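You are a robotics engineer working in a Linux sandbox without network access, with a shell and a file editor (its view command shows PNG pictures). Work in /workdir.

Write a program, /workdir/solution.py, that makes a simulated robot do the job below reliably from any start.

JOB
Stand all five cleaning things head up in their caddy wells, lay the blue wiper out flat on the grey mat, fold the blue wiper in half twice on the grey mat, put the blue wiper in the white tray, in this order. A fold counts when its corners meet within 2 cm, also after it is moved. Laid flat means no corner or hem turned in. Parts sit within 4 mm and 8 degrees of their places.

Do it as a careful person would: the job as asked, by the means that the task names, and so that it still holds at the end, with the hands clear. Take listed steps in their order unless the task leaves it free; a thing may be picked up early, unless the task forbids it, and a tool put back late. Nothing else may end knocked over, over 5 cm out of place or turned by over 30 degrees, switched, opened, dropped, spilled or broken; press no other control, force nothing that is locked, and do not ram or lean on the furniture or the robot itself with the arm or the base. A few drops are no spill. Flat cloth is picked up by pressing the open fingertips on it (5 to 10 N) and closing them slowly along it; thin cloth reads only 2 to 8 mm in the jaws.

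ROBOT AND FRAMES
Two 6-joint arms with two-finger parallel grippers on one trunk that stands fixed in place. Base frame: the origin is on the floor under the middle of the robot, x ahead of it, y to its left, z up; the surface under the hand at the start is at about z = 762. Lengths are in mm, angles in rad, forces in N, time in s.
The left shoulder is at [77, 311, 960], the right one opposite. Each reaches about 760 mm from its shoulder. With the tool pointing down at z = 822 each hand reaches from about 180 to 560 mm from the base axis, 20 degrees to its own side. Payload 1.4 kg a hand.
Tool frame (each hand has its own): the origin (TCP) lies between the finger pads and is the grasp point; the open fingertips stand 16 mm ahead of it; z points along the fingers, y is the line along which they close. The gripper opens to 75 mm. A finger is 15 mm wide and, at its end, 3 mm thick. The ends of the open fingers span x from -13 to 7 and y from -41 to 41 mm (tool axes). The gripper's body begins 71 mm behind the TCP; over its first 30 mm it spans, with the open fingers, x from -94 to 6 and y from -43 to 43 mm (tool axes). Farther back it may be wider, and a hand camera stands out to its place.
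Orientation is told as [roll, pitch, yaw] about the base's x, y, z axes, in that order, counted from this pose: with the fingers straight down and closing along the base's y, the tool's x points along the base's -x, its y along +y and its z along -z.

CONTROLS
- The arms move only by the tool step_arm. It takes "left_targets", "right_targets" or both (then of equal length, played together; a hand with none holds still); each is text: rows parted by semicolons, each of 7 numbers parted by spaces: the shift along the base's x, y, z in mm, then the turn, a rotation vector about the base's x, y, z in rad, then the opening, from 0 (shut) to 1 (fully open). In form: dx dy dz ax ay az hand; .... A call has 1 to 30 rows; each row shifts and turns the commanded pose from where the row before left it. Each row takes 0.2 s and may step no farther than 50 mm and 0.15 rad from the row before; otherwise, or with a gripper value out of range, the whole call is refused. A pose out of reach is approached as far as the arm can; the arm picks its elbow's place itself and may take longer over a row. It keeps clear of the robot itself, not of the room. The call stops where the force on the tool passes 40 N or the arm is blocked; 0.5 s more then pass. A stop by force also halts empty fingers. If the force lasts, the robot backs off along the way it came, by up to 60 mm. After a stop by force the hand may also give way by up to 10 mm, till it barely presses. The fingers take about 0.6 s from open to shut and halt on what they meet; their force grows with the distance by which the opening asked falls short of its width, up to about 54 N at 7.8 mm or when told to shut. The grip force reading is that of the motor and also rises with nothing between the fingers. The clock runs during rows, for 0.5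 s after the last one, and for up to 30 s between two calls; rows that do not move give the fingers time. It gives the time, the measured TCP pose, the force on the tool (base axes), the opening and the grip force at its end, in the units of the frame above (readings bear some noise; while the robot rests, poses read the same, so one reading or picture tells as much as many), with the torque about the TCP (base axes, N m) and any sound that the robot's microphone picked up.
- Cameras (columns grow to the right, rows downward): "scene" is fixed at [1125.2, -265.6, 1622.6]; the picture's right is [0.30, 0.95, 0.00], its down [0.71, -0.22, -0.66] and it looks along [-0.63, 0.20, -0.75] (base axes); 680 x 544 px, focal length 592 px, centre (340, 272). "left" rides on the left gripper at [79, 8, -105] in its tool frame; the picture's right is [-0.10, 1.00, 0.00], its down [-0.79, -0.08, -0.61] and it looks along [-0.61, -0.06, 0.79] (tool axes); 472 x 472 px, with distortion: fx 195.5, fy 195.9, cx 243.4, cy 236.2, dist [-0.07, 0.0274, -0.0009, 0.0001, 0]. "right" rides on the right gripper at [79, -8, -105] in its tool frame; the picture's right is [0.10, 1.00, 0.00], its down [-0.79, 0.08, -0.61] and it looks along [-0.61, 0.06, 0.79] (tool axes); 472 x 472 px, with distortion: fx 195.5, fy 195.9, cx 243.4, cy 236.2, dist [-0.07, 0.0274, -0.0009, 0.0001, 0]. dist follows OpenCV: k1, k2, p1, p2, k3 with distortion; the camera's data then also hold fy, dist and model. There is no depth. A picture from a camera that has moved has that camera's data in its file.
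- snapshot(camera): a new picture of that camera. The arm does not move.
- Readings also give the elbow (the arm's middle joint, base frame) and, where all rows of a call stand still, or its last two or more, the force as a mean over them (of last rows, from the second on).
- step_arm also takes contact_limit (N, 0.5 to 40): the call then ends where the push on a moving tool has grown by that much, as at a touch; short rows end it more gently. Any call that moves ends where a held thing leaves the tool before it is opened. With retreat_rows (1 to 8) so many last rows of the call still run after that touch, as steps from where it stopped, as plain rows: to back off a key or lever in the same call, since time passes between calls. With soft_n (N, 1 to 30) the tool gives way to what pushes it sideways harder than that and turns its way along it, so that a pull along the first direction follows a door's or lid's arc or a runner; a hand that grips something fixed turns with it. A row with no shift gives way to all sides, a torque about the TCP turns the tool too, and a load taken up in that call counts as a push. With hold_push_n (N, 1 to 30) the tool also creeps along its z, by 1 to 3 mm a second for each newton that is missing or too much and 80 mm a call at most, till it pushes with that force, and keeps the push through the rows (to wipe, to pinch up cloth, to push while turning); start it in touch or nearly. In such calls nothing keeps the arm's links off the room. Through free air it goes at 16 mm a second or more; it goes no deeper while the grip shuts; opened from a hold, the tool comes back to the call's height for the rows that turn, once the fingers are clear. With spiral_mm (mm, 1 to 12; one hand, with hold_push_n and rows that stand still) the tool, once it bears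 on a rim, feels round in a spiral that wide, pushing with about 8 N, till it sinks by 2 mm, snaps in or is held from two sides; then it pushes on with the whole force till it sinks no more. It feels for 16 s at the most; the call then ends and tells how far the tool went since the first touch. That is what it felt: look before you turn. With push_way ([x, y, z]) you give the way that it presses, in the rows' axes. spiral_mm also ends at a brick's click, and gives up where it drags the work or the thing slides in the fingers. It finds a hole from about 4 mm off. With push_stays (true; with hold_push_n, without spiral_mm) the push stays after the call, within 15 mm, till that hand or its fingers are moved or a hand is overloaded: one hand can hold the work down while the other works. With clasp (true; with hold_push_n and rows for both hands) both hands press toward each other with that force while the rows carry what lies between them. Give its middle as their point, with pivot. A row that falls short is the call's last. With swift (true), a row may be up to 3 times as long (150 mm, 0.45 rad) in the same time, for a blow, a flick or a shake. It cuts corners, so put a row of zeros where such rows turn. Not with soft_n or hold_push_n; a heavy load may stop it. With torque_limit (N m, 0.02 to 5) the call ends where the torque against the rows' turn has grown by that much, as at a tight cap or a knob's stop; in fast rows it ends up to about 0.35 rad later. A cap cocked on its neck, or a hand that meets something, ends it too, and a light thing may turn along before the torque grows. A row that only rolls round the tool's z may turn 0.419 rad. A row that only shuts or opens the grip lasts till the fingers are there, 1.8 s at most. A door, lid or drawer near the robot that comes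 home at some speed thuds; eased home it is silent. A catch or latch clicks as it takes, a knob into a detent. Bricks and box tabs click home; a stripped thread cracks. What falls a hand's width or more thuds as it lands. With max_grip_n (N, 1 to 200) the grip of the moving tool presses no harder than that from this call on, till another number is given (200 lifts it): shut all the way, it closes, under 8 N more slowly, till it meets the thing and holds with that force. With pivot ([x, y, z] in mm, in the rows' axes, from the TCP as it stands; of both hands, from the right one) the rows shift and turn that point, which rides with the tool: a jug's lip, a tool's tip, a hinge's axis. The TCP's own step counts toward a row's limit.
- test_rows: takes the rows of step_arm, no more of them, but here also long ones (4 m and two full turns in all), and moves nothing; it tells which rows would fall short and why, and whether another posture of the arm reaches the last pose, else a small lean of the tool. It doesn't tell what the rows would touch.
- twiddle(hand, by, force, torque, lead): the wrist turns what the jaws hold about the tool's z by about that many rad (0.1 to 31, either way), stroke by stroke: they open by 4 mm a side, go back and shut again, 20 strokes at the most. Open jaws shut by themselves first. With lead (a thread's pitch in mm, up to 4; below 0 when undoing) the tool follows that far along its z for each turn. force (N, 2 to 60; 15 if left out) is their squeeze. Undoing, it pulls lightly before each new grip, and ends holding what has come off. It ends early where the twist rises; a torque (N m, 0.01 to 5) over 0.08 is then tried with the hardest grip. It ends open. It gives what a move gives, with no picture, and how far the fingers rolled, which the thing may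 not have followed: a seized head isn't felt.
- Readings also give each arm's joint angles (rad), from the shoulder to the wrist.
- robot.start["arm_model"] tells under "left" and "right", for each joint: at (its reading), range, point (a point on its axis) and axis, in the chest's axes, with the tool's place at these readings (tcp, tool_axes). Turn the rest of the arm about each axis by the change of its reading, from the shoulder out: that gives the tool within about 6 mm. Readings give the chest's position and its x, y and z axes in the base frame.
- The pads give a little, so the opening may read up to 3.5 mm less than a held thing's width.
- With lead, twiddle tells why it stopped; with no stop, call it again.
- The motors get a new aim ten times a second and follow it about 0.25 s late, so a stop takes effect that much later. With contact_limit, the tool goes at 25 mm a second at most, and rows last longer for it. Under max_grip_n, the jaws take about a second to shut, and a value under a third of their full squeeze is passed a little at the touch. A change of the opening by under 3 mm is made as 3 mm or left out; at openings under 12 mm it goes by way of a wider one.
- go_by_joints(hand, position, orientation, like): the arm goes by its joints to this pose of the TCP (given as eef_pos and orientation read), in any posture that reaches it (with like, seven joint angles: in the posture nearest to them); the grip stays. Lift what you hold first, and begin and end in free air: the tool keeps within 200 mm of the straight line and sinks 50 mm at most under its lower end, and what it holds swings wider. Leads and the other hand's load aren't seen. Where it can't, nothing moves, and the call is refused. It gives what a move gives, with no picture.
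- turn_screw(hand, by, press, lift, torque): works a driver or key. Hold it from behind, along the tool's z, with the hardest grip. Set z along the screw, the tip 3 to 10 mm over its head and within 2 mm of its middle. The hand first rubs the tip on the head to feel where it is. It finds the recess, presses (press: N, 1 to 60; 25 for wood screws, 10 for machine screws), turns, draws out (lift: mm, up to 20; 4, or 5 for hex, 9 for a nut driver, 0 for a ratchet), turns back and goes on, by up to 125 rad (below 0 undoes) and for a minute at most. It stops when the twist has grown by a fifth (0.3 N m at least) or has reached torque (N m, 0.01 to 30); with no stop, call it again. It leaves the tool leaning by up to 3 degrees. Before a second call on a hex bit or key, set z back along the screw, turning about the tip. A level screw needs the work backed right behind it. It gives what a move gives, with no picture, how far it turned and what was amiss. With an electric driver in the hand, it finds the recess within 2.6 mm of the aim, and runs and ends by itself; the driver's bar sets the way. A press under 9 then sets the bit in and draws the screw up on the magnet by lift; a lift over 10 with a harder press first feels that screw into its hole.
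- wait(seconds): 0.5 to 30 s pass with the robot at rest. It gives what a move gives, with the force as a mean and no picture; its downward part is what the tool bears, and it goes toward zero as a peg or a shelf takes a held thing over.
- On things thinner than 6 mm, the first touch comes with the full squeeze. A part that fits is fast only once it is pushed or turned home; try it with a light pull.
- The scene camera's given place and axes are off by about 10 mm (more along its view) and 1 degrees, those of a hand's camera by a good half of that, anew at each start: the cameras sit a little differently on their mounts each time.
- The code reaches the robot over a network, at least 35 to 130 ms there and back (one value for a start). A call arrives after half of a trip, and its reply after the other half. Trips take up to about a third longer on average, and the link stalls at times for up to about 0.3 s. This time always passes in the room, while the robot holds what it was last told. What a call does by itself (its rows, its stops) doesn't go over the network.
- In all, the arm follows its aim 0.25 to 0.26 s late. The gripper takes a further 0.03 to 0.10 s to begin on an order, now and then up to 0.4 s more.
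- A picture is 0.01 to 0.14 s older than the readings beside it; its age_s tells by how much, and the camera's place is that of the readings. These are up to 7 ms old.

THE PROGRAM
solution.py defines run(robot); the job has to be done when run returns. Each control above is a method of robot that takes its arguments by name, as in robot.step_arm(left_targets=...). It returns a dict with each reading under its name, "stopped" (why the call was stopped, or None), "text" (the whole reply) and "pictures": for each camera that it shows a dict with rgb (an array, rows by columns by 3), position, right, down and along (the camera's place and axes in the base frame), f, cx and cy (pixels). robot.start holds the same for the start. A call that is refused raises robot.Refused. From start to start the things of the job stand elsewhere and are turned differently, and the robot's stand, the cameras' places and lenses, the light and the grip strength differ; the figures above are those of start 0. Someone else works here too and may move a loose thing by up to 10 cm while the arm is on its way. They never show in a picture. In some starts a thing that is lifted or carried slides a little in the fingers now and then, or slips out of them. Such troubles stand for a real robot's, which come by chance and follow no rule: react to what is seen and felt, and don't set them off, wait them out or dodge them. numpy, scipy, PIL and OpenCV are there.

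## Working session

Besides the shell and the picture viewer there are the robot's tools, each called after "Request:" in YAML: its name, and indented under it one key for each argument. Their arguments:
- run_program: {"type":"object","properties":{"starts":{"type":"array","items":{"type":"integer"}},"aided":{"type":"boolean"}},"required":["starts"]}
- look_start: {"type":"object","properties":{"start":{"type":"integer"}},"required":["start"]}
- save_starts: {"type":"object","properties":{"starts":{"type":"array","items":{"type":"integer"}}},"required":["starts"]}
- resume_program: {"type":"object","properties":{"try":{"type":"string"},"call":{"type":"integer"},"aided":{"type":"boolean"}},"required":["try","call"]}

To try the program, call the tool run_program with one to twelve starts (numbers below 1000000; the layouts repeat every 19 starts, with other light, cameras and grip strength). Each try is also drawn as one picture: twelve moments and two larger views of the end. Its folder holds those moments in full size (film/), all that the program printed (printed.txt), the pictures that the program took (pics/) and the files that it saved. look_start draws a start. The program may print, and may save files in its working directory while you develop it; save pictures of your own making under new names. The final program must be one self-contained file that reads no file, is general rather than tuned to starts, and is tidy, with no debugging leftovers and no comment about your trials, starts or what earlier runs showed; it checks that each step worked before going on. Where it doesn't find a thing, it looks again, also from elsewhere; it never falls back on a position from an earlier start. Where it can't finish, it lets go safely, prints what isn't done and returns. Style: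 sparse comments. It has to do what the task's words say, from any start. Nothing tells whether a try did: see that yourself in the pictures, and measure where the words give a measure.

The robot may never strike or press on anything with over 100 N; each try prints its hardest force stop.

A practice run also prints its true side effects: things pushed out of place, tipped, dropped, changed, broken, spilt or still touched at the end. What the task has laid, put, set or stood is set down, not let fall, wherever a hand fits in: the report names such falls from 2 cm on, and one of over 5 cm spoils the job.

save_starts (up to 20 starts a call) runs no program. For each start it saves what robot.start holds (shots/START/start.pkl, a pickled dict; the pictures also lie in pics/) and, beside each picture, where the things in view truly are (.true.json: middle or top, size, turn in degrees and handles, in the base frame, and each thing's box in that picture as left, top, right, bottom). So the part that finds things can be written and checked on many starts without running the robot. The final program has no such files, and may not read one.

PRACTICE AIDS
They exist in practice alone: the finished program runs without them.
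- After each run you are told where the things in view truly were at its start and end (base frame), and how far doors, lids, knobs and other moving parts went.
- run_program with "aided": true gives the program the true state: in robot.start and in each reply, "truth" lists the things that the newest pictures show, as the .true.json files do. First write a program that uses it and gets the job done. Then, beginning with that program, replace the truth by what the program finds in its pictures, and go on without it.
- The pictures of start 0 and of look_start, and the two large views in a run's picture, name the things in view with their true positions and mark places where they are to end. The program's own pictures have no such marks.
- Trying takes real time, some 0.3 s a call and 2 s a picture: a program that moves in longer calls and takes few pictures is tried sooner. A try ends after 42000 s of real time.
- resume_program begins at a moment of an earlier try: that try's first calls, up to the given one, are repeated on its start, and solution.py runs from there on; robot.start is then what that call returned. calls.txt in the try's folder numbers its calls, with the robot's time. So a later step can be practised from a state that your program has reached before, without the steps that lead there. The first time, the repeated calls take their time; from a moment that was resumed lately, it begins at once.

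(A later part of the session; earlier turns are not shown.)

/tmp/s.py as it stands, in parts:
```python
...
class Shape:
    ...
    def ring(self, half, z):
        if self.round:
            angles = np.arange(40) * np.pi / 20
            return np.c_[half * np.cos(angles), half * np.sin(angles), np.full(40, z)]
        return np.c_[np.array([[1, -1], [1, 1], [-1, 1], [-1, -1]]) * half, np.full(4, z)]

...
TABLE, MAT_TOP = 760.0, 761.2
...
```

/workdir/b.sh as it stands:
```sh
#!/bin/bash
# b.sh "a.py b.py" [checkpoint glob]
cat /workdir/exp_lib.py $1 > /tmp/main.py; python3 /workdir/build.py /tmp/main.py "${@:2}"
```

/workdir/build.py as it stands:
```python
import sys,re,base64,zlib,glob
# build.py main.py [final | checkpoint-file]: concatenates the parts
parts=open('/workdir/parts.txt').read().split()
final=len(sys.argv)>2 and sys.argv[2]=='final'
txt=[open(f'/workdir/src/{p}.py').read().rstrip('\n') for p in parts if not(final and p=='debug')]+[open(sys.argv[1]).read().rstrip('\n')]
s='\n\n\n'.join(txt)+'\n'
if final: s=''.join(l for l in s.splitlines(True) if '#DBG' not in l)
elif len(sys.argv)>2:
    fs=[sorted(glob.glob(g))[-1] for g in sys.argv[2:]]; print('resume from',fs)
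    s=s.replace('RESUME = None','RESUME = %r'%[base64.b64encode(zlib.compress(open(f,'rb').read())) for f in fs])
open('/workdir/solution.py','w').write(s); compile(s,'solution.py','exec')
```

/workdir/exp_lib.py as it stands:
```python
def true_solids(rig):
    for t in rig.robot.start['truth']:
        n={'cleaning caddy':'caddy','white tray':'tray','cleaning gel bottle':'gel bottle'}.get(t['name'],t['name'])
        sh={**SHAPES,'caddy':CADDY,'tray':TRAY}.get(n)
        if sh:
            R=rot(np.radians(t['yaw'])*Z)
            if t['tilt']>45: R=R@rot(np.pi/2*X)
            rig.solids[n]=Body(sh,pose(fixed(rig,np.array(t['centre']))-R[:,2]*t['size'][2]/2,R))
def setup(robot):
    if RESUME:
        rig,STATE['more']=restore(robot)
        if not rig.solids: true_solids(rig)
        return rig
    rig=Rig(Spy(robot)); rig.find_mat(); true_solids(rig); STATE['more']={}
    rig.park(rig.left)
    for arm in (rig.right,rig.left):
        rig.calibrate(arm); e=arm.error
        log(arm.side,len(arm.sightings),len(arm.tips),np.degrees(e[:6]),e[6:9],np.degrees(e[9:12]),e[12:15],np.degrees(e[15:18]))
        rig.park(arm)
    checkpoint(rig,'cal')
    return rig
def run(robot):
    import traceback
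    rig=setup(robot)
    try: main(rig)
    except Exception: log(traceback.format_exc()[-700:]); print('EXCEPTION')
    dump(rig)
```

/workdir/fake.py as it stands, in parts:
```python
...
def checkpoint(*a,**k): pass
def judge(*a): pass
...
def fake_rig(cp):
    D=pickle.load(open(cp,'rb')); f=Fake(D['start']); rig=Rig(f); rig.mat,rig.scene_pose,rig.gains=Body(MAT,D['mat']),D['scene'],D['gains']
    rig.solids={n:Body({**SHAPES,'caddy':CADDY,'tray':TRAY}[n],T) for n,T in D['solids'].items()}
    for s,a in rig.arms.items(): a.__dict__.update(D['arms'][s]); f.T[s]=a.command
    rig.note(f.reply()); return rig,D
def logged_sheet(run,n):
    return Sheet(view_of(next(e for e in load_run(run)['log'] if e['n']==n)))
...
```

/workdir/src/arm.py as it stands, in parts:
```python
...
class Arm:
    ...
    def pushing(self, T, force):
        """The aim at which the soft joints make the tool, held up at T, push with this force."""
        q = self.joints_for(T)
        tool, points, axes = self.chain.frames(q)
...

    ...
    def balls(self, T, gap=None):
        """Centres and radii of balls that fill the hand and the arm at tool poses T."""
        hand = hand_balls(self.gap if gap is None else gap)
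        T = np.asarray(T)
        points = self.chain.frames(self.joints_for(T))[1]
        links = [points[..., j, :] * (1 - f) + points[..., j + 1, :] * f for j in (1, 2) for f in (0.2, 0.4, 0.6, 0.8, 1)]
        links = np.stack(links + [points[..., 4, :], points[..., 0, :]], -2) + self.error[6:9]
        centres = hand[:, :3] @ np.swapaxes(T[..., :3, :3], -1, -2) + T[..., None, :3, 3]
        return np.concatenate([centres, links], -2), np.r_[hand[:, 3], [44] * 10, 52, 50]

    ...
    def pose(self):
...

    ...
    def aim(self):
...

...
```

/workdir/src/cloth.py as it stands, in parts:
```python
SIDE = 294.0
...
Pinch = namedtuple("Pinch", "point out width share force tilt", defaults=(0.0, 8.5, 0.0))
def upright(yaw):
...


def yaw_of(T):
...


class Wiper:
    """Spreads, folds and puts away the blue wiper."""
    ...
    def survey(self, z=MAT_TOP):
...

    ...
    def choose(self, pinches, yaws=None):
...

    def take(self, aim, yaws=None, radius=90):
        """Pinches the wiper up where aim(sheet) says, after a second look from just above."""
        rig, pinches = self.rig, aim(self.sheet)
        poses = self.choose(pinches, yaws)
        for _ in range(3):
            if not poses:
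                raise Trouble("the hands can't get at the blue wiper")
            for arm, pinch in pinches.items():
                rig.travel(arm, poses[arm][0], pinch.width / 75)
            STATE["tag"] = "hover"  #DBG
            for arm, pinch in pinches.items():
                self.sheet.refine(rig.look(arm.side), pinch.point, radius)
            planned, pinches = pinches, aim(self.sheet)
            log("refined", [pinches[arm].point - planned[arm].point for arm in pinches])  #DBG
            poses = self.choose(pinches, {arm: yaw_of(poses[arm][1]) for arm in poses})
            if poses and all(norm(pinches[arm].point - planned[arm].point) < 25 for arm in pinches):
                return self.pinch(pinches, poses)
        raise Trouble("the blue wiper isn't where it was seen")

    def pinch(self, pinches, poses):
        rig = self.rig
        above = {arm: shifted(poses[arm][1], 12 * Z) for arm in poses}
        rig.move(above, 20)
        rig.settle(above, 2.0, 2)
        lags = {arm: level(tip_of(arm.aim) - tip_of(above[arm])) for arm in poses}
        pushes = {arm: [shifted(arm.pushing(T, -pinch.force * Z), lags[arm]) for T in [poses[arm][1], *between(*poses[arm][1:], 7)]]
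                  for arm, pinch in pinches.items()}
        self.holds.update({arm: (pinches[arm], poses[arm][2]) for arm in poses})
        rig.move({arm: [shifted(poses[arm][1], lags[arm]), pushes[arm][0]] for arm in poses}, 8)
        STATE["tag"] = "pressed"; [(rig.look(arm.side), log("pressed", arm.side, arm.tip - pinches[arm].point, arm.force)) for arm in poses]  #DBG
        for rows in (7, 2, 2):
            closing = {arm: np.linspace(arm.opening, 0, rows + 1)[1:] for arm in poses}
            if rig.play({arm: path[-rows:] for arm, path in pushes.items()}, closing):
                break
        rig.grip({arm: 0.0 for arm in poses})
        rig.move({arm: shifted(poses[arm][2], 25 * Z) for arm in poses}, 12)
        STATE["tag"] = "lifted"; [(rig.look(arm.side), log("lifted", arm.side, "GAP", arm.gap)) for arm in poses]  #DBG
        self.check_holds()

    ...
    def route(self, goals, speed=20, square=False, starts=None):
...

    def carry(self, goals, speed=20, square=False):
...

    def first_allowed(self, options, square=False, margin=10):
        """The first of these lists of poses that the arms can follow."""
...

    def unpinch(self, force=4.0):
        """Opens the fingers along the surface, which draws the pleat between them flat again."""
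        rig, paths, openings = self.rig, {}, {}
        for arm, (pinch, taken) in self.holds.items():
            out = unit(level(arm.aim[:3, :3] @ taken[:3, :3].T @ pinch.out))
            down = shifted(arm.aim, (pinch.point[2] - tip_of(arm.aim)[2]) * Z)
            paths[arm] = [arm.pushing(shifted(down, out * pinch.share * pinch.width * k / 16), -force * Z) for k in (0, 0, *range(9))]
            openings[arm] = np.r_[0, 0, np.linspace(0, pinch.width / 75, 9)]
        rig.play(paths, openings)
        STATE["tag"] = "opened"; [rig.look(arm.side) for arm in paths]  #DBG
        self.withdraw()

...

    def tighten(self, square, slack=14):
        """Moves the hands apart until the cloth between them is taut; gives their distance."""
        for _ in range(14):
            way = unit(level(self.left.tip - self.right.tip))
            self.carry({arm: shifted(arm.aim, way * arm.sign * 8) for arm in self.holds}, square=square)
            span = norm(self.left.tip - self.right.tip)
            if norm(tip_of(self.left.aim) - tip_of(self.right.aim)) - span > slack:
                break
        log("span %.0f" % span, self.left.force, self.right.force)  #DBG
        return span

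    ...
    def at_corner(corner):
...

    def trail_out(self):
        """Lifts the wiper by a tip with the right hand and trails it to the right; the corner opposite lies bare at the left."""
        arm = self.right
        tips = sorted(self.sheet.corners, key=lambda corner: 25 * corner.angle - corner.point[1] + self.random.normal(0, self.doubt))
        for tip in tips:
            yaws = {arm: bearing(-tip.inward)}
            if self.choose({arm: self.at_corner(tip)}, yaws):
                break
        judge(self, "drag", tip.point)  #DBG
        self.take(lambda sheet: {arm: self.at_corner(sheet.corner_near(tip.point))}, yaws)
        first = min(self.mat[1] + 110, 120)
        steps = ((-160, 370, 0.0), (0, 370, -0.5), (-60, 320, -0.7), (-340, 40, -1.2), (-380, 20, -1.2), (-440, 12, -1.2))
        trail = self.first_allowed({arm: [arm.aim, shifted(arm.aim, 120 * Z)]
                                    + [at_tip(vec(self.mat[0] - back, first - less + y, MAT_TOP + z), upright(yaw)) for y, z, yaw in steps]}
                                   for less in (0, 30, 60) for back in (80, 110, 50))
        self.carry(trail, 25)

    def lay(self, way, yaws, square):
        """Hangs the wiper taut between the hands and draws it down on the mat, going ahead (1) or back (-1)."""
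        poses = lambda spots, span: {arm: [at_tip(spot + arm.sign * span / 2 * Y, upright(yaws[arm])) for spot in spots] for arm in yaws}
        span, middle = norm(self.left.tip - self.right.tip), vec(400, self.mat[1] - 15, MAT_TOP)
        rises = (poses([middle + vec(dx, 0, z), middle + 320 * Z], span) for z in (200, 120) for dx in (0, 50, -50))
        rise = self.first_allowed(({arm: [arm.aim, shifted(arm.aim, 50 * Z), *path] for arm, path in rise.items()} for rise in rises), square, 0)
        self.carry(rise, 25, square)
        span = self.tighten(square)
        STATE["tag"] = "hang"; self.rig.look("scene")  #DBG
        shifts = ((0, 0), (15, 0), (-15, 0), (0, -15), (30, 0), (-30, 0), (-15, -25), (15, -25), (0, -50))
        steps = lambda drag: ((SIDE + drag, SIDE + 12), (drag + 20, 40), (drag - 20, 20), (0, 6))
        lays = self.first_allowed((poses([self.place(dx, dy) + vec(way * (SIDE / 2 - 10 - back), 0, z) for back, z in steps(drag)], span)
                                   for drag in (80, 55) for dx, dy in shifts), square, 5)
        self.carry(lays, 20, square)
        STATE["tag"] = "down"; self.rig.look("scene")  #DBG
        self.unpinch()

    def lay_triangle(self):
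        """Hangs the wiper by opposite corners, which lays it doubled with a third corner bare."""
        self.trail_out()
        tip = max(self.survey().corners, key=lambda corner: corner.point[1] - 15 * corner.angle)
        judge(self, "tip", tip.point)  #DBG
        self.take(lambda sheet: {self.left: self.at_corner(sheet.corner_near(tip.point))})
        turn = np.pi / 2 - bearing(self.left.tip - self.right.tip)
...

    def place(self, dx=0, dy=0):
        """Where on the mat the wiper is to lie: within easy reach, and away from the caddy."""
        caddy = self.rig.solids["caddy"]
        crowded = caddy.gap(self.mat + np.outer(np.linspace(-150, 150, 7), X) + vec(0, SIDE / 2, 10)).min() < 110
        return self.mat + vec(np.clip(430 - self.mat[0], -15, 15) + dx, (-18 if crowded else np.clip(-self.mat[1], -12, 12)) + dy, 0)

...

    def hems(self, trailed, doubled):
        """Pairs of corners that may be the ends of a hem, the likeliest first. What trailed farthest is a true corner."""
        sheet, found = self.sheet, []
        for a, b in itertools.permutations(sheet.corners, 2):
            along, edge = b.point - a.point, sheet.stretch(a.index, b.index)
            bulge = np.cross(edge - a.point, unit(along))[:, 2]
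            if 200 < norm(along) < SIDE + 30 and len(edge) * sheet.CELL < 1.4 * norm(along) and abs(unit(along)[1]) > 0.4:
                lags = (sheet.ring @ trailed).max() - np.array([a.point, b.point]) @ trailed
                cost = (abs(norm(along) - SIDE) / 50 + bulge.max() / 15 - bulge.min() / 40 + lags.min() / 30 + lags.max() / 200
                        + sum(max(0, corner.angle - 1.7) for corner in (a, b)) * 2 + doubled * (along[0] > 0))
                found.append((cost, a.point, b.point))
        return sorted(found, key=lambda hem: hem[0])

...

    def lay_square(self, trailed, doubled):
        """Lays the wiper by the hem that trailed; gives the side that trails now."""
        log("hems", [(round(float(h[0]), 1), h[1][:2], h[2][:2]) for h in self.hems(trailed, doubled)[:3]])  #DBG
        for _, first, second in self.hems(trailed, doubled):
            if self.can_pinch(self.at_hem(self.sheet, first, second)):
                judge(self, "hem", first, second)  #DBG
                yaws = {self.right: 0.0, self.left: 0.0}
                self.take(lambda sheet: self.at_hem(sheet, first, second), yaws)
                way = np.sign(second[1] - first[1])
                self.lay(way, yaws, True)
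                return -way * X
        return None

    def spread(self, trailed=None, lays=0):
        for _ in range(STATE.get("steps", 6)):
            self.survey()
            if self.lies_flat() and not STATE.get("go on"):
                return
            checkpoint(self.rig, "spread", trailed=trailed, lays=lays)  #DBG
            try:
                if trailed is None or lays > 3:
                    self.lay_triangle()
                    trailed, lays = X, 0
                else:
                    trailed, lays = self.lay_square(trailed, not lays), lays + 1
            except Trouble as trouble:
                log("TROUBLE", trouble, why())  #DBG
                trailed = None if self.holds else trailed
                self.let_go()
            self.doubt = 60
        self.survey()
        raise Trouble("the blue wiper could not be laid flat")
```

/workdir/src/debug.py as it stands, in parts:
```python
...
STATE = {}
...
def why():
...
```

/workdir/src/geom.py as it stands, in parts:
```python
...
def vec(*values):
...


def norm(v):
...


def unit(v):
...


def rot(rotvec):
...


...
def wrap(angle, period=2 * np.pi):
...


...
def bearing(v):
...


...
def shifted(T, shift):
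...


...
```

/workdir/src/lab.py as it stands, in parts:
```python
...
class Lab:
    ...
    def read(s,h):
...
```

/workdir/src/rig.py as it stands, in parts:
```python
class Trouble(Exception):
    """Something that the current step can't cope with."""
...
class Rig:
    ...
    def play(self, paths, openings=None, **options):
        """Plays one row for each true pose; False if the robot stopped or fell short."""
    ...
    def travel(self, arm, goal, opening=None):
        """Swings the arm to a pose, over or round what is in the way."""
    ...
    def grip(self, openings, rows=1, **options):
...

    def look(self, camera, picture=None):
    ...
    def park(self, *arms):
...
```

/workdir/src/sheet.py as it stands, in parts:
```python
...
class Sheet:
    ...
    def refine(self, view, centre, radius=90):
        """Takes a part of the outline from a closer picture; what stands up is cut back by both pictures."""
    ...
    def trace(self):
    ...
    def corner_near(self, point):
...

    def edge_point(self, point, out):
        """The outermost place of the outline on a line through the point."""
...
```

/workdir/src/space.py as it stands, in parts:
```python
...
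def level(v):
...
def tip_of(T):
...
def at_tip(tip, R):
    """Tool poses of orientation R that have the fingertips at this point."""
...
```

View /workdir/runs/037_start6/film.png

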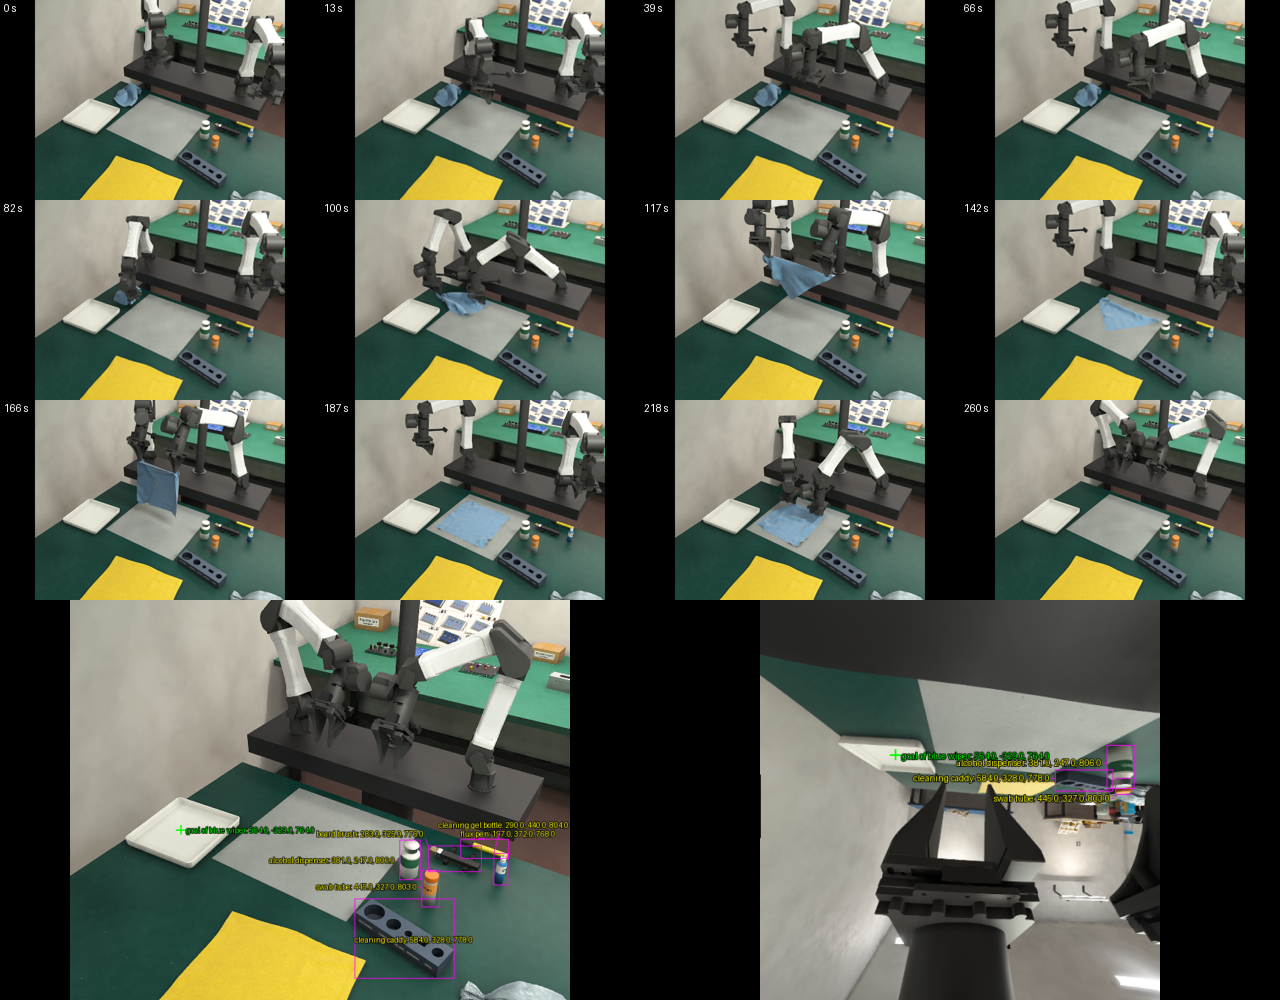

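```bash
cd /workdir && cp src/cloth.py old/cloth_s1.py && python3 - <<'E'
import re
s=open('src/cloth.py').read()
# retrying take
a=s.index('    def take(self, aim'); b=s.index('    def pinch(self')
s=s[:a]+'''    def approach(self, aim, arms, yaws):
        """Brings the hands over the places that aim(sheet) names, and corrects these by a look from there."""
        rig, wanted = self.rig, lambda: {arm: pinch for arm, pinch in aim(self.sheet).items() if arm in arms}
        pinches = wanted()
        poses = self.choose(pinches, yaws)
        for _ in range(3):
            if not poses:
                raise Trouble("the hands can't get at the blue wiper")
            for arm, pinch in pinches.items():
                rig.travel(arm, poses[arm][0], pinch.width / 75)
            STATE["tag"] = "hover"  #DBG
            for arm, pinch in pinches.items():
                self.sheet.refine(rig.look(arm.side), pinch.point)
            planned, pinches = pinches, wanted()
            log("refined", [pinches[arm].point - planned[arm].point for arm in pinches])  #DBG
            poses = self.choose(pinches, {arm: yaw_of(poses[arm][1]) for arm in poses})
            if poses and all(norm(pinches[arm].point - planned[arm].point) < 25 for arm in pinches):
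                return pinches, poses
        raise Trouble("the blue wiper isn't where it was seen")

    def take(self, aim, yaws=None):
        arms = list(aim(self.sheet))
        for harder in range(3):
            pinches, poses = self.approach(aim, arms, yaws)
            self.pinch({arm: pinch._replace(force=pinch.force + harder) for arm, pinch in pinches.items()}, poses)
            arms = [arm for arm in arms if arm.gap < 0.5]
            if not arms:
                return
            for arm in arms:
                del self.holds[arm]
        raise Trouble("the fingers don't get hold of the blue wiper")

'''+s[b:]
s=s.replace('''for arm in poses]  #DBG
        self.check_holds()

    def check_holds''','''for arm in poses]  #DBG

    def check_holds''')
a=s.index('    def unpinch(self'); b=s.index('    def tighten(self')
s=s[:a]+'''    def unpinch(self, *arms):
        """Opens the fingers along the surface, which draws the pleat between them flat again."""
        rig, paths, openings = self.rig, {}, {}
        for arm in arms or self.holds:
            pinch, taken = self.holds[arm]
            out = unit(level(arm.aim[:3, :3] @ taken[:3, :3].T @ pinch.out))
            down = shifted(arm.aim, (pinch.point[2] - tip_of(arm.aim)[2]) * Z)
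            paths[arm] = [arm.pushing(shifted(down, out * pinch.share * pinch.width * k / 16), -4 * Z) for k in (0, 0, *range(9))]
            openings[arm] = np.r_[0, 0, np.linspace(0, pinch.width / 75, 9)]
        rig.play(paths, openings)
        STATE["tag"] = "opened"; [rig.look(arm.side) for arm in paths]  #DBG
        self.withdraw(*paths)

    def withdraw(self, *arms):
        self.rig.play(self.route({arm: shifted(arm.aim, 60 * Z) for arm in arms}, 15))
        for arm in arms:
            del self.holds[arm]

    def let_go(self):
        """Leaves the wiper to one hand, which lays it down over the mat."""
        rig, arms = self.rig, sorted(self.holds, key=lambda arm: (arm.gap > 0.5, -arm.sign))
        for arm in arms:
            if arm is arms[-1] and arm.gap > 0.5 and arm.tip[2] > MAT_TOP + 40:
                spots = (vec(0, -30, max(arm.tip[2] - MAT_TOP, 200)), vec(-20, 60, 60), vec(-30, 130, 12))
                rig.play(self.route({arm: [at_tip(self.place() + spot * vec(1, arm.sign, 1), upright(0)) for spot in spots]}, 25))
            rig.grip({arm: 0.5}, 3)
            rig.play(self.route({arm: shifted(arm.aim, vec(0, 30 * arm.sign, 50))}, 15))
            del self.holds[arm]
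            rig.park(arm)

'''+s[b:]
a=s.index('    def trail_out(self'); b=s.index('    def place(self')
s=s[:a]+'''    def trail_out(self):
        """Lifts the wiper by a corner with the right hand and trails it to the right; the corner opposite lies bare at the left."""
        arm = self.right
        tips = sorted(self.sheet.corners, key=lambda corner: 25 * corner.angle - corner.point[1] + self.random.normal(0, self.doubt))
        for tip in tips:
            yaws = {arm: bearing(-tip.inward)}
            if self.choose({arm: self.at_corner(tip)}, yaws):
                break
        judge(self, "drag", tip.point)  #DBG
        self.take(lambda sheet: {arm: self.at_corner(sheet.corner_near(tip.point))}, yaws)
        first = min(self.mat[1] + 110, 120)
        steps = ((-160, 370, 0.0), (0, 370, -0.5), (-60, 320, -0.7), (-340, 40, -1.2), (-380, 20, -1.2), (-440, 12, -1.2))
        trail = self.first_allowed({arm: [arm.aim, shifted(arm.aim, 120 * Z)]
                                    + [at_tip(vec(self.mat[0] - back, first - less + y, MAT_TOP + z), upright(yaw)) for y, z, yaw in steps]}
                                   for less in (0, 30, 60) for back in (55, 85, 115))
        self.carry(trail, 25)

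    def lay(self, way, yaws, square):
        """Hangs the wiper taut between the hands and draws it down on the mat, going ahead (1) or back (-1)."""
        def poses(spots, span):
            splays = [np.interp(spot[2] - MAT_TOP, (40, 250), (0, 0.25)) for spot in spots]
            return {arm: [at_tip(spot + arm.sign * span / 2 * Y, rot(-arm.sign * splay * X) @ upright(yaws[arm])[:3, :3])
                          for spot, splay in zip(spots, splays)] for arm in yaws}

        span, middle = norm(self.left.tip - self.right.tip), vec(400, self.mat[1] - 15, MAT_TOP)
        rises = (poses([middle + vec(dx, 0, z), middle + 320 * Z], span) for z in (200, 120) for dx in (0, 50, -50))
        rise = self.first_allowed(({arm: [arm.aim, shifted(arm.aim, 50 * Z), *path] for arm, path in rise.items()} for rise in rises), square, 0)
        self.carry(rise, 25, square)
        span = self.tighten(square)
        STATE["tag"] = "hang"; self.rig.look("scene")  #DBG
        shifts = ((0, 0), (15, 0), (-15, 0), (0, -15), (30, 0), (-30, 0), (-15, -25), (15, -25), (0, -50))
        steps = lambda drag: ((SIDE + drag, SIDE + 12), (drag + 20, 40), (drag - 20, 20), (0, 6))
        lays = self.first_allowed((poses([self.place(dx, dy) + vec(way * (SIDE / 2 - 10 - back), 0, z) for back, z in steps(drag)], span)
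                                   for drag in (80, 55) for dx, dy in shifts), square, 5)
        self.carry(lays, 20, square)
        STATE["tag"] = "down"; self.rig.look("scene")  #DBG

    @staticmethod
    def along_edge(sheet, corner, run, way):
        """A pinch on the edge this far from a corner, going counter-clockwise (1) or clockwise (-1)."""
        ahead = sheet.ring[(corner.index + way * int(max(run, 80) / sheet.CELL)) % len(sheet.ring)]
        along = unit(ahead - corner.point)
        inward = way * np.cross(Z, along)
        return Pinch(sheet.edge_point(corner.point + run * along, -inward) + 11 * inward, -along, 45, run < 60)

    def open_out(self):
        """The right hand keeps one corner throughout, while the left one works its way to the next corner."""
        left, right = self.left, self.right
        self.trail_out()
        tip = max(self.survey().corners, key=lambda corner: corner.point[1] - 15 * corner.angle)
        judge(self, "tip", tip.point)  #DBG
        # Held beside its diagonal, the wiper comes down doubled with the larger flap on top.
        self.take(lambda sheet: {left: self.along_edge(sheet, sheet.corner_near(tip.point), 120, 1)})
        turn = np.pi / 2 - bearing(left.tip - right.tip)
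        self.lay(-1, {right: -1.1, left: np.clip(wrap(yaw_of(left.aim) + turn), -1.9, 1.1)}, False)
        self.unpinch(left)
        checkpoint(self.rig, "ridge", hold=self.holds[right])  #DBG
        self.open_out2()

    def open_out2(self):
        left, right = self.left, self.right
        tip = max(self.survey().corners, key=lambda corner: corner.point[0] - 15 * corner.angle)
        judge(self, "apex", tip.point)  #DBG
        self.take(lambda sheet: {left: self.along_edge(sheet, sheet.corner_near(tip.point), 31, -1)}, {left: -0.8})
        self.lay(1, {right: -np.pi / 4, left: 0.0}, False)
        self.unpinch()

'''+s[b:]
s=s.replace('''                self.lay(way, yaws, True)
''','''                self.lay(way, yaws, True)
                self.unpinch()
''')
s=s.replace('''                    self.lay_triangle()
                    trailed, lays = X, 0''','''                    self.open_out()
                    trailed, lays = -X, 0''').replace('self.lay_square(trailed, not lays)','self.lay_square(trailed)').replace('def lay_square(self, trailed, doubled)','def lay_square(self, trailed)').replace('self.hems(trailed, doubled)','self.hems(trailed)').replace('def hems(self, trailed, doubled)','def hems(self, trailed)').replace(' * 2 + doubled * (along[0] > 0))',' * 2)')
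open('src/cloth.py','w').write(s)
s=open('src/arm.py').read().replace('[44] * 10, 52, 50]','[44] * 10, 60, 50]'); open('src/arm.py','w').write(s)
E
cat > an2.py <<'E'
exec(open('fake.py').read())
log=lambda *a:None
def poly(S,pts):
    m=np.zeros(S.GRID.shape[:2],np.uint8); cv2.fillPoly(m,[np.int32((np.array(pts)[:,:2]-S.GRID[0,0,:2])[:,::-1]/S.CELL)],1); S.blue=np.float32(m); S.trace(); return S
for st in (0,1,2,3,4,5,6,7,9,11,13,16):
    run=f'runs/036_start{st}'; cp=sorted(glob.glob(run+'/cp*spread.pkl'))[0]; rig,D=fake_rig(cp); w=Wiper(rig); w.sheet=logged_sheet(run,D['n']); rig.robot.taut=300; N=[0]
    def sv(z=0):
        t=w.right.tip; N[0]+=1
        if N[0]==1: return poly(w.sheet,[t+vec(0,-20,0),t+vec(90,250,0),t+vec(0,375,0),t+vec(-90,250,0)])
        rig.park(w.left); rig.robot.taut=240; A=t+vec(0,-34,0); return poly(w.sheet,[A,A+vec(249,156,0),A+vec(93,405,0),A+vec(0,347,0)])
    w.survey=sv
    try: w.open_out(); rig.park(); print(st,rig.mat.pose[:2,3].round(),'ok',round(rig.robot.t))
    except Trouble as t:
        import traceback; print(st,rig.mat.pose[:2,3].round(),N,'TROUBLE',t,why(),[f.name+str(f.lineno) for f in traceback.extract_tb(t.__traceback__)][2:])
E
python3 an2.py
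```

```text
0 [463. -21.] ok 97
1 [453. -95.] ok 97
2 [413. -52.] ok 96
3 [405.  73.] ok 91
4 [511.  46.] ok 93
5 [507.  10.] ok 93
6 [414.  -9.] ok 94
7 [398. 108.] ok 92
9 [466.  90.] ok 91
11 [407.   2.] ok 93
13 [505.  11.] ok 93
16 [ 499. -101.] [2] TROUBLE the hands can't get at the blue wiper l reach 0.18 12/13 j3 beam 150 room 44 alcohol dispenser apart 154 ['open_out2230', 'take72', 'approach56']
```

```bash
cd /workdir && python3 - <<'E'
s=open('src/cloth.py').read()
s=s.replace('def lay(self, way, yaws, square):','def lay(self, way, yaws, square, aside=(0, 0)):')
s=s.replace('poses([self.place(dx, dy) + vec(','poses([self.place(dx, dy) + vec(*aside, 0) + vec(')
s=s.replace('''-1.9, 1.1)}, False)
        self.unpinch(left)''','''-1.9, 1.1)}, False,
                 (np.clip(430 - self.mat[0], -30, 0), np.clip(-0.5 * self.mat[1], 0, 50)))
        self.unpinch(left)''')
open('src/cloth.py','w').write(s)
E
python3 an2.py | grep -c ok; cat > exp_a.py <<'E'
def main(rig):
    STATE['go on']=True; STATE['steps']=2
    w=Wiper(rig); w.spread(STATE['more'].get('trailed'), STATE['more'].get('lays',0)); checkpoint(rig,'flat')
E
sed -i 's/        self.survey()\n        raise Trouble("the blue wiper could not/XX/' src/cloth.py; python3 - <<'E'
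s=open('/workdir/src/cloth.py').read()
s=s.replace('''        self.survey()
        raise Trouble("the blue wiper could not be laid flat")''','''        self.survey()
        checkpoint(self.rig, "spread", trailed=trailed, lays=lays)  #DBG
        raise Trouble("the blue wiper could not be laid flat")''')
open('/workdir/src/cloth.py','w').write(s)
E
./b.sh exp_a.py; cat > lg.sh <<'E'
#!/bin/bash
# lg.sh NNN : compact logs
for d in $(ls -d /workdir/runs/$1_start* | sort -V); do echo -n "== ${d##*start} "; grep -h "SURVEY\|CHOICE\|TROUBLE\|span\|stopped\|Error\|GAP\|NOTE" $d/dbg.txt | sed -E 's/^\[[0-9]+ #([0-9]+)\] SURVEY open ([0-9.]+) .*misfit (\[[^]]*\]).* D (\[[^]]*\]) z (\[[^]]*\]).*/|#\1 \2/; s/^\[[0-9]+ #[0-9]+\] //; s/span ([0-9]+).*/s\1/; s/CHOICE //; s/NOTE //; s/lifted (.)[a-z]+ GAP /\1/; s/stopped stopped in row.*held thing left.*/LEFT/; s/\. *\]/]/g; s/\[ +/[/g' | cut -c1-200 | tr '\n' ' '; echo; done
E
chmod +x lg.sh
```

```text
12
```

Request:
run_program:
  starts: [0,1,2,3,4,5,6,7,16,10]
  aided: true

```text
start 0: the program ran to its end; ended at 186 s after 101 calls; force stops 0; side effects: esd wiper is still touched; picture: runs/038_start0/film.png
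truly, at the start (base frame, mm): cleaning caddy middle [390.0, 441.0, 778.0], turned -166.0 degrees; alcohol dispenser middle [415.0, 206.0, 806.0], turned 11.0 degrees; swab tube middle [405.0, 326.0, 803.0], turned 45.0 degrees; flux pen middle [266.0, 281.0, 767.0], turned 1.0 degrees; board brush middle [335.0, 279.0, 776.0], turned 3.0 degrees; cleaning gel bottle middle [536.0, 252.0, 804.0], turned 68.0 degrees; blue wiper middle [356.0, -339.0, 783.0], its own corners [[290.0, -286.0, 769.0], [348.0, -405.0, 761.0], [368.0, -409.0, 761.0], [383.0, -223.0, 763.0]], 27% lying open; grey mat top [455.0, -50.0, 762.0], turned -90.0 degrees; wiper tray top [600.0, -375.0, 764.0], turned -90.0 degrees; white tray middle [600.0, -375.0, 772.0], turned -90.0 degrees
truly, at the end (base frame, mm): cleaning caddy middle [390.0, 441.0, 778.0], turned -166.0 degrees; alcohol dispenser middle [415.0, 206.0, 806.0], turned 11.0 degrees; swab tube middle [405.0, 326.0, 803.0], turned 45.0 degrees; flux pen middle [266.0, 281.0, 767.0], turned 1.0 degrees; board brush middle [335.0, 279.0, 776.0], turned 3.0 degrees; cleaning gel bottle middle [536.0, 252.0, 804.0], turned 68.0 degrees; blue wiper middle [310.0, -7.0, 770.0], its own corners [[349.0, 1.0, 763.0], [321.0, -147.0, 763.0], [300.0, 53.0, 767.0], [358.0, 154.0, 762.0]], 32% lying open; grey mat top [455.0, -50.0, 762.0], turned -90.0 degrees; wiper tray top [600.0, -375.0, 764.0], turned -90.0 degrees; white tray middle [600.0, -375.0, 772.0], turned -90.0 degrees
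EXCEPTION

start 1: the program ran to its end; ended at 136 s after 79 calls; force stops 0; side effects: esd wiper is still touched; picture: runs/038_start1/film.png
truly, at the start (base frame, mm): cleaning caddy middle [528.0, 207.0, 779.0], turned 106.0 degrees; alcohol dispenser middle [410.0, 150.0, 806.0], turned -85.0 degrees; swab tube middle [412.0, 240.0, 803.0], turned -127.0 degrees; flux pen middle [236.0, 288.0, 767.0], turned 164.0 degrees; board brush middle [334.0, 226.0, 776.0], turned 0.0 degrees; cleaning gel bottle middle [347.0, 129.0, 804.0], turned -113.0 degrees; blue wiper middle [314.0, -441.0, 784.0], its own corners [[269.0, -379.0, 762.0], [291.0, -492.0, 772.0], [319.0, -508.0, 761.0], [362.0, -343.0, 761.0]], 23% lying open; grey mat top [455.0, -100.0, 762.0], turned -90.0 degrees; wiper tray top [635.0, -425.0, 764.0], turned -83.0 degrees; white tray middle [635.0, -425.0, 772.0], turned -83.0 degrees
truly, at the end (base frame, mm): cleaning caddy middle [528.0, 207.0, 779.0], turned 106.0 degrees; alcohol dispenser middle [410.0, 150.0, 806.0], turned -85.0 degrees; swab tube middle [412.0, 240.0, 803.0], turned -127.0 degrees; flux pen middle [236.0, 288.0, 767.0], turned 164.0 degrees; board brush middle [334.0, 226.0, 776.0], turned 0.0 degrees; cleaning gel bottle middle [347.0, 129.0, 804.0], turned -113.0 degrees; blue wiper middle [334.0, -17.0, 768.0], its own corners [[494.0, -2.0, 763.0], [319.0, 55.0, 763.0], [398.0, 41.0, 763.0], [324.0, -206.0, 774.0]], 49% lying open; grey mat top [455.0, -100.0, 762.0], turned -90.0 degrees; wiper tray top [635.0, -425.0, 764.0], turned -83.0 degrees; white tray middle [635.0, -425.0, 772.0], turned -83.0 degrees
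EXCEPTION

start 2: the program ran to its end; ended at 154 s after 84 calls; force stops 0; side effects: none; picture: runs/038_start2/film.png
truly, at the start (base frame, mm): cleaning caddy middle [511.0, 219.0, 779.0], turned 111.0 degrees; alcohol dispenser middle [398.0, 198.0, 806.0], turned 71.0 degrees; swab tube middle [390.0, 267.0, 803.0], turned -8.0 degrees; flux pen middle [243.0, 273.0, 777.0], turned -3.0 degrees; board brush middle [286.0, 275.0, 776.0], turned 0.0 degrees; cleaning gel bottle middle [275.0, 395.0, 804.0], turned 141.0 degrees; blue wiper middle [301.0, -392.0, 778.0], its own corners [[234.0, -342.0, 761.0], [266.0, -470.0, 788.0], [317.0, -462.0, 772.0], [351.0, -276.0, 761.0]], 30% lying open; grey mat top [405.0, -50.0, 762.0], turned -90.0 degrees; wiper tray top [571.0, -380.0, 764.0], turned -95.0 degrees; white tray middle [571.0, -380.0, 772.0], turned -95.0 degrees
truly, at the end (base frame, mm): cleaning caddy middle [511.0, 219.0, 779.0], turned 111.0 degrees; alcohol dispenser middle [398.0, 198.0, 806.0], turned 71.0 degrees; swab tube middle [390.0, 267.0, 803.0], turned -8.0 degrees; flux pen middle [243.0, 273.0, 777.0], turned -3.0 degrees; board brush middle [286.0, 275.0, 776.0], turned 0.0 degrees; cleaning gel bottle middle [275.0, 395.0, 804.0], turned 141.0 degrees; blue wiper middle [326.0, -231.0, 766.0], its own corners [[477.0, -256.0, 761.0], [398.0, -378.0, 763.0], [352.0, -104.0, 765.0], [288.0, -107.0, 763.0]], 55% lying open; grey mat top [405.0, -50.0, 762.0], turned -90.0 degrees; wiper tray top [571.0, -380.0, 764.0], turned -95.0 degrees; white tray middle [571.0, -380.0, 772.0], turned -95.0 degrees; white plastic bag middle [631.0, 560.0, 788.0]
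EXCEPTION

start 3: the program ran to its end; ended at 139 s after 90 calls; force stops 0; side effects: esd wiper is still touched; picture: runs/038_start3/film.png
truly, at the start (base frame, mm): cleaning caddy middle [514.0, 508.0, 778.0], turned 103.0 degrees; alcohol dispenser middle [524.0, 282.0, 806.0], turned -141.0 degrees; swab tube middle [414.0, 513.0, 803.0], turned -1.0 degrees; flux pen middle [347.0, 408.0, 767.0], turned 15.0 degrees; board brush middle [293.0, 379.0, 776.0], turned 3.0 degrees; cleaning gel bottle middle [409.0, 344.0, 804.0], turned 85.0 degrees; blue wiper middle [289.0, -260.0, 779.0], its own corners [[230.0, -208.0, 761.0], [260.0, -343.0, 761.0], [331.0, -325.0, 774.0], [337.0, -153.0, 761.0]], 27% lying open; grey mat top [405.0, 50.0, 762.0], turned -90.0 degrees; wiper tray top [628.0, -277.0, 764.0], turned -88.0 degrees
truly, at the end (base frame, mm): cleaning caddy middle [514.0, 508.0, 778.0], turned 103.0 degrees; alcohol dispenser middle [524.0, 282.0, 806.0], turned -141.0 degrees; swab tube middle [414.0, 513.0, 803.0], turned -1.0 degrees; flux pen middle [347.0, 408.0, 767.0], turned 15.0 degrees; board brush middle [293.0, 379.0, 776.0], turned 3.0 degrees; cleaning gel bottle middle [409.0, 344.0, 804.0], turned 85.0 degrees; blue wiper middle [359.0, 47.0, 767.0], its own corners [[545.0, 4.0, 763.0], [372.0, 80.0, 763.0], [324.0, 9.0, 763.0], [301.0, -81.0, 787.0]], 61% lying open; grey mat top [405.0, 50.0, 762.0], turned -90.0 degrees; wiper tray top [628.0, -277.0, 764.0], turned -88.0 degrees; white tray middle [628.0, -277.0, 772.0], turned -88.0 degrees
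EXCEPTION

start 4: the program ran to its end; ended at 143 s after 86 calls; force stops 0; side effects: esd wiper is still touched; picture: runs/038_start4/film.png
truly, at the start (base frame, mm): cleaning caddy middle [582.0, 373.0, 778.0], turned -88.0 degrees; alcohol dispenser middle [486.0, 301.0, 806.0], turned -71.0 degrees; swab tube middle [470.0, 513.0, 803.0], turned -132.0 degrees; flux pen middle [312.0, 366.0, 767.0], turned -5.0 degrees; board brush middle [386.0, 376.0, 776.0], turned 0.0 degrees; cleaning gel bottle middle [720.0, 378.0, 804.0], turned -149.0 degrees; blue wiper middle [402.0, -250.0, 780.0], its own corners [[353.0, -205.0, 762.0], [352.0, -314.0, 782.0], [437.0, -320.0, 772.0], [475.0, -178.0, 761.0]], 25% lying open; grey mat top [505.0, 50.0, 762.0], turned -90.0 degrees; wiper tray top [668.0, -266.0, 764.0], turned -86.0 degrees
truly, at the end (base frame, mm): cleaning caddy middle [582.0, 373.0, 778.0], turned -88.0 degrees; alcohol dispenser middle [486.0, 301.0, 806.0], turned -71.0 degrees; swab tube middle [470.0, 513.0, 803.0], turned -132.0 degrees; flux pen middle [312.0, 366.0, 767.0], turned -5.0 degrees; board brush middle [386.0, 376.0, 776.0], turned 0.0 degrees; cleaning gel bottle middle [720.0, 378.0, 804.0], turned -149.0 degrees; blue wiper middle [379.0, 70.0, 772.0], its own corners [[481.0, 43.0, 763.0], [352.0, 163.0, 766.0], [449.0, 95.0, 775.0], [332.0, -71.0, 766.0]], 39% lying open; grey mat top [505.0, 50.0, 762.0], turned -90.0 degrees; wiper tray top [668.0, -266.0, 764.0], turned -86.0 degrees; white tray middle [668.0, -266.0, 772.0], turned -86.0 degrees
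EXCEPTION

start 5: the program ran to its end; ended at 136 s after 79 calls; force stops 0; side effects: esd wiper is still touched; picture: runs/038_start5/film.png
truly, at the start (base frame, mm): cleaning caddy middle [617.0, 363.0, 778.0], turned 118.0 degrees; alcohol dispenser middle [532.0, 200.0, 808.0], turned 84.0 degrees; swab tube middle [348.0, 455.0, 803.0], turned -98.0 degrees; flux pen middle [433.0, 408.0, 767.0], turned 12.0 degrees; board brush middle [386.0, 326.0, 776.0], turned 0.0 degrees; cleaning gel bottle middle [488.0, 325.0, 804.0], turned 19.0 degrees; blue wiper middle [406.0, -305.0, 781.0], its own corners [[349.0, -243.0, 763.0], [373.0, -376.0, 776.0], [420.0, -378.0, 782.0], [451.0, -212.0, 761.0]], 26% lying open; grey mat top [505.0, 0.0, 762.0], turned -90.0 degrees; wiper tray top [650.0, -325.0, 764.0], turned -90.0 degrees
truly, at the end (base frame, mm): cleaning caddy middle [617.0, 363.0, 778.0], turned 118.0 degrees; alcohol dispenser middle [532.0, 200.0, 808.0], turned 84.0 degrees; swab tube middle [348.0, 455.0, 803.0], turned -98.0 degrees; flux pen middle [433.0, 408.0, 767.0], turned 12.0 degrees; board brush middle [386.0, 326.0, 776.0], turned 0.0 degrees; cleaning gel bottle middle [488.0, 325.0, 804.0], turned 19.0 degrees; blue wiper middle [412.0, -29.0, 764.0], its own corners [[360.0, 110.0, 766.0], [528.0, 127.0, 763.0], [554.0, -167.0, 769.0], [359.0, -170.0, 768.0]], 77% lying open; grey mat top [505.0, 0.0, 762.0], turned -90.0 degrees; wiper tray top [650.0, -325.0, 764.0], turned -90.0 degrees; white tray middle [650.0, -325.0, 772.0], turned -90.0 degrees
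EXCEPTION

start 6: the program ran to its end; ended at 174 s after 101 calls; force stops 0; side effects: esd wiper is still touched; picture: runs/038_start6/film.png
truly, at the start (base frame, mm): cleaning caddy middle [584.0, 328.0, 778.0], turned 80.0 degrees; alcohol dispenser middle [381.0, 247.0, 806.0], turned -101.0 degrees; swab tube middle [445.0, 327.0, 803.0], turned 67.0 degrees; flux pen middle [197.0, 372.0, 768.0], turned -179.0 degrees; board brush middle [283.0, 325.0, 776.0], turned -1.0 degrees; cleaning gel bottle middle [290.0, 440.0, 804.0], turned 176.0 degrees; blue wiper middle [300.0, -296.0, 782.0], its own corners [[245.0, -243.0, 761.0], [271.0, -364.0, 768.0], [300.0, -360.0, 782.0], [360.0, -226.0, 760.0]], 27% lying open; grey mat top [405.0, 0.0, 762.0], turned -90.0 degrees; wiper tray top [564.0, -329.0, 764.0], turned -85.0 degrees; white plastic bag middle [631.0, 610.0, 788.0]
truly, at the end (base frame, mm): cleaning caddy middle [584.0, 328.0, 778.0], turned 80.0 degrees; alcohol dispenser middle [381.0, 247.0, 806.0], turned -101.0 degrees; swab tube middle [445.0, 327.0, 803.0], turned 67.0 degrees; flux pen middle [197.0, 372.0, 768.0], turned -179.0 degrees; board brush middle [283.0, 325.0, 776.0], turned -1.0 degrees; cleaning gel bottle middle [290.0, 440.0, 804.0], turned 176.0 degrees; blue wiper middle [363.0, -12.0, 766.0], its own corners [[384.0, 3.0, 763.0], [347.0, -158.0, 765.0], [545.0, -46.0, 765.0], [403.0, 133.0, 763.0]], 61% lying open; grey mat top [405.0, 0.0, 762.0], turned -90.0 degrees; wiper tray top [564.0, -329.0, 764.0], turned -85.0 degrees; white tray middle [564.0, -329.0, 772.0], turned -85.0 degrees
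EXCEPTION

start 7: the program ran to its end; ended at 136 s after 83 calls; force stops 0; side effects: esd wiper is still touched; picture: runs/038_start7/film.png
truly, at the start (base frame, mm): cleaning caddy middle [527.0, 471.0, 778.0], turned -147.0 degrees; alcohol dispenser middle [405.0, 338.0, 806.0], turned -57.0 degrees; swab tube middle [371.0, 465.0, 803.0], turned -90.0 degrees; flux pen middle [244.0, 432.0, 777.0], turned 0.0 degrees; board brush middle [288.0, 425.0, 776.0], turned -3.0 degrees; cleaning gel bottle middle [229.0, 342.0, 804.0], turned -93.0 degrees; blue wiper middle [313.0, -239.0, 779.0], its own corners [[264.0, -199.0, 761.0], [279.0, -318.0, 770.0], [318.0, -296.0, 789.0], [380.0, -165.0, 761.0]], 27% lying open; grey mat top [405.0, 100.0, 762.0], turned -90.0 degrees; wiper tray top [618.0, -209.0, 764.0], turned -77.0 degrees; white tray middle [618.0, -209.0, 772.0], turned -77.0 degrees
truly, at the end (base frame, mm): cleaning caddy middle [527.0, 471.0, 778.0], turned -147.0 degrees; alcohol dispenser middle [405.0, 338.0, 806.0], turned -57.0 degrees; swab tube middle [371.0, 465.0, 803.0], turned -90.0 degrees; flux pen middle [244.0, 432.0, 777.0], turned 0.0 degrees; board brush middle [288.0, 425.0, 776.0], turned -3.0 degrees; cleaning gel bottle middle [229.0, 342.0, 804.0], turned -93.0 degrees; blue wiper middle [341.0, 115.0, 767.0], its own corners [[430.0, 189.0, 764.0], [366.0, 245.0, 763.0], [481.0, 58.0, 763.0], [313.0, -35.0, 763.0]], 45% lying open; grey mat top [405.0, 100.0, 762.0], turned -90.0 degrees; wiper tray top [618.0, -209.0, 764.0], turned -77.0 degrees; white tray middle [618.0, -209.0, 772.0], turned -77.0 degrees
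EXCEPTION

start 16: the program ran to its end; ended at 118 s after 69 calls; force stops 0; side effects: none; picture: runs/038_start16/film.png
truly, at the start (base frame, mm): cleaning caddy middle [650.0, 264.0, 778.0], turned -40.0 degrees; alcohol dispenser middle [470.0, 150.0, 806.0], turned -97.0 degrees; swab tube middle [450.0, 335.0, 803.0], turned 86.0 degrees; flux pen middle [345.0, 228.0, 777.0], turned 0.0 degrees; board brush middle [386.0, 226.0, 776.0], turned 0.0 degrees; cleaning gel bottle middle [448.0, 217.0, 804.0], turned 139.0 degrees; blue wiper middle [395.0, -436.0, 780.0], its own corners [[340.0, -368.0, 761.0], [327.0, -489.0, 783.0], [388.0, -508.0, 766.0], [476.0, -382.0, 761.0]], 28% lying open; grey mat top [505.0, -100.0, 762.0], turned -90.0 degrees; wiper tray top [650.0, -425.0, 764.0], turned -90.0 degrees
truly, at the end (base frame, mm): cleaning caddy middle [650.0, 264.0, 778.0], turned -40.0 degrees; alcohol dispenser middle [470.0, 150.0, 806.0], turned -97.0 degrees; swab tube middle [450.0, 335.0, 803.0], turned 86.0 degrees; flux pen middle [345.0, 228.0, 777.0], turned 0.0 degrees; board brush middle [386.0, 226.0, 776.0], turned 0.0 degrees; cleaning gel bottle middle [448.0, 217.0, 804.0], turned 139.0 degrees; blue wiper middle [440.0, -288.0, 772.0], its own corners [[527.0, -194.0, 763.0], [352.0, -206.0, 765.0], [465.0, -288.0, 763.0], [447.0, -423.0, 761.0]], 43% lying open; grey mat top [505.0, -100.0, 762.0], turned -90.0 degrees; wiper tray top [650.0, -425.0, 764.0], turned -90.0 degrees; white tray middle [650.0, -425.0, 772.0], turned -90.0 degrees
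EXCEPTION

start 10: the program ran to its end; ended at 213 s after 124 calls; force stops 0; side effects: esd wiper is still touched; picture: runs/038_start10/film.png
truly, at the start (base frame, mm): cleaning caddy middle [661.0, 266.0, 779.0], turned 94.0 degrees; alcohol dispenser middle [456.0, 257.0, 806.0], turned -16.0 degrees; swab tube middle [484.0, 482.0, 803.0], turned 68.0 degrees; flux pen middle [294.0, 332.0, 777.0], turned 0.0 degrees; board brush middle [344.0, 331.0, 776.0], turned 5.0 degrees; cleaning gel bottle middle [520.0, 406.0, 804.0], turned 41.0 degrees; blue wiper middle [315.0, -343.0, 777.0], its own corners [[275.0, -294.0, 761.0], [264.0, -423.0, 761.0], [301.0, -407.0, 786.0], [389.0, -263.0, 761.0]], 28% lying open; grey mat top [455.0, 0.0, 762.0], turned -90.0 degrees; wiper tray top [613.0, -331.0, 764.0], turned -87.0 degrees; white tray middle [613.0, -331.0, 772.0], turned -87.0 degrees
truly, at the end (base frame, mm): cleaning caddy middle [661.0, 266.0, 779.0], turned 94.0 degrees; alcohol dispenser middle [456.0, 257.0, 806.0], turned -16.0 degrees; swab tube middle [484.0, 482.0, 803.0], turned 68.0 degrees; flux pen middle [294.0, 332.0, 777.0], turned 0.0 degrees; board brush middle [344.0, 331.0, 776.0], turned 5.0 degrees; cleaning gel bottle middle [520.0, 406.0, 804.0], turned 41.0 degrees; blue wiper middle [345.0, 6.0, 767.0], its own corners [[267.0, -77.0, 763.0], [302.0, -138.0, 779.0], [294.0, 134.0, 763.0], [372.0, 172.0, 772.0]], 47% lying open; grey mat top [455.0, 0.0, 762.0], turned -90.0 degrees; wiper tray top [613.0, -331.0, 764.0], turned -87.0 degrees; white tray middle [613.0, -331.0, 772.0], turned -87.0 degrees
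EXCEPTION
```

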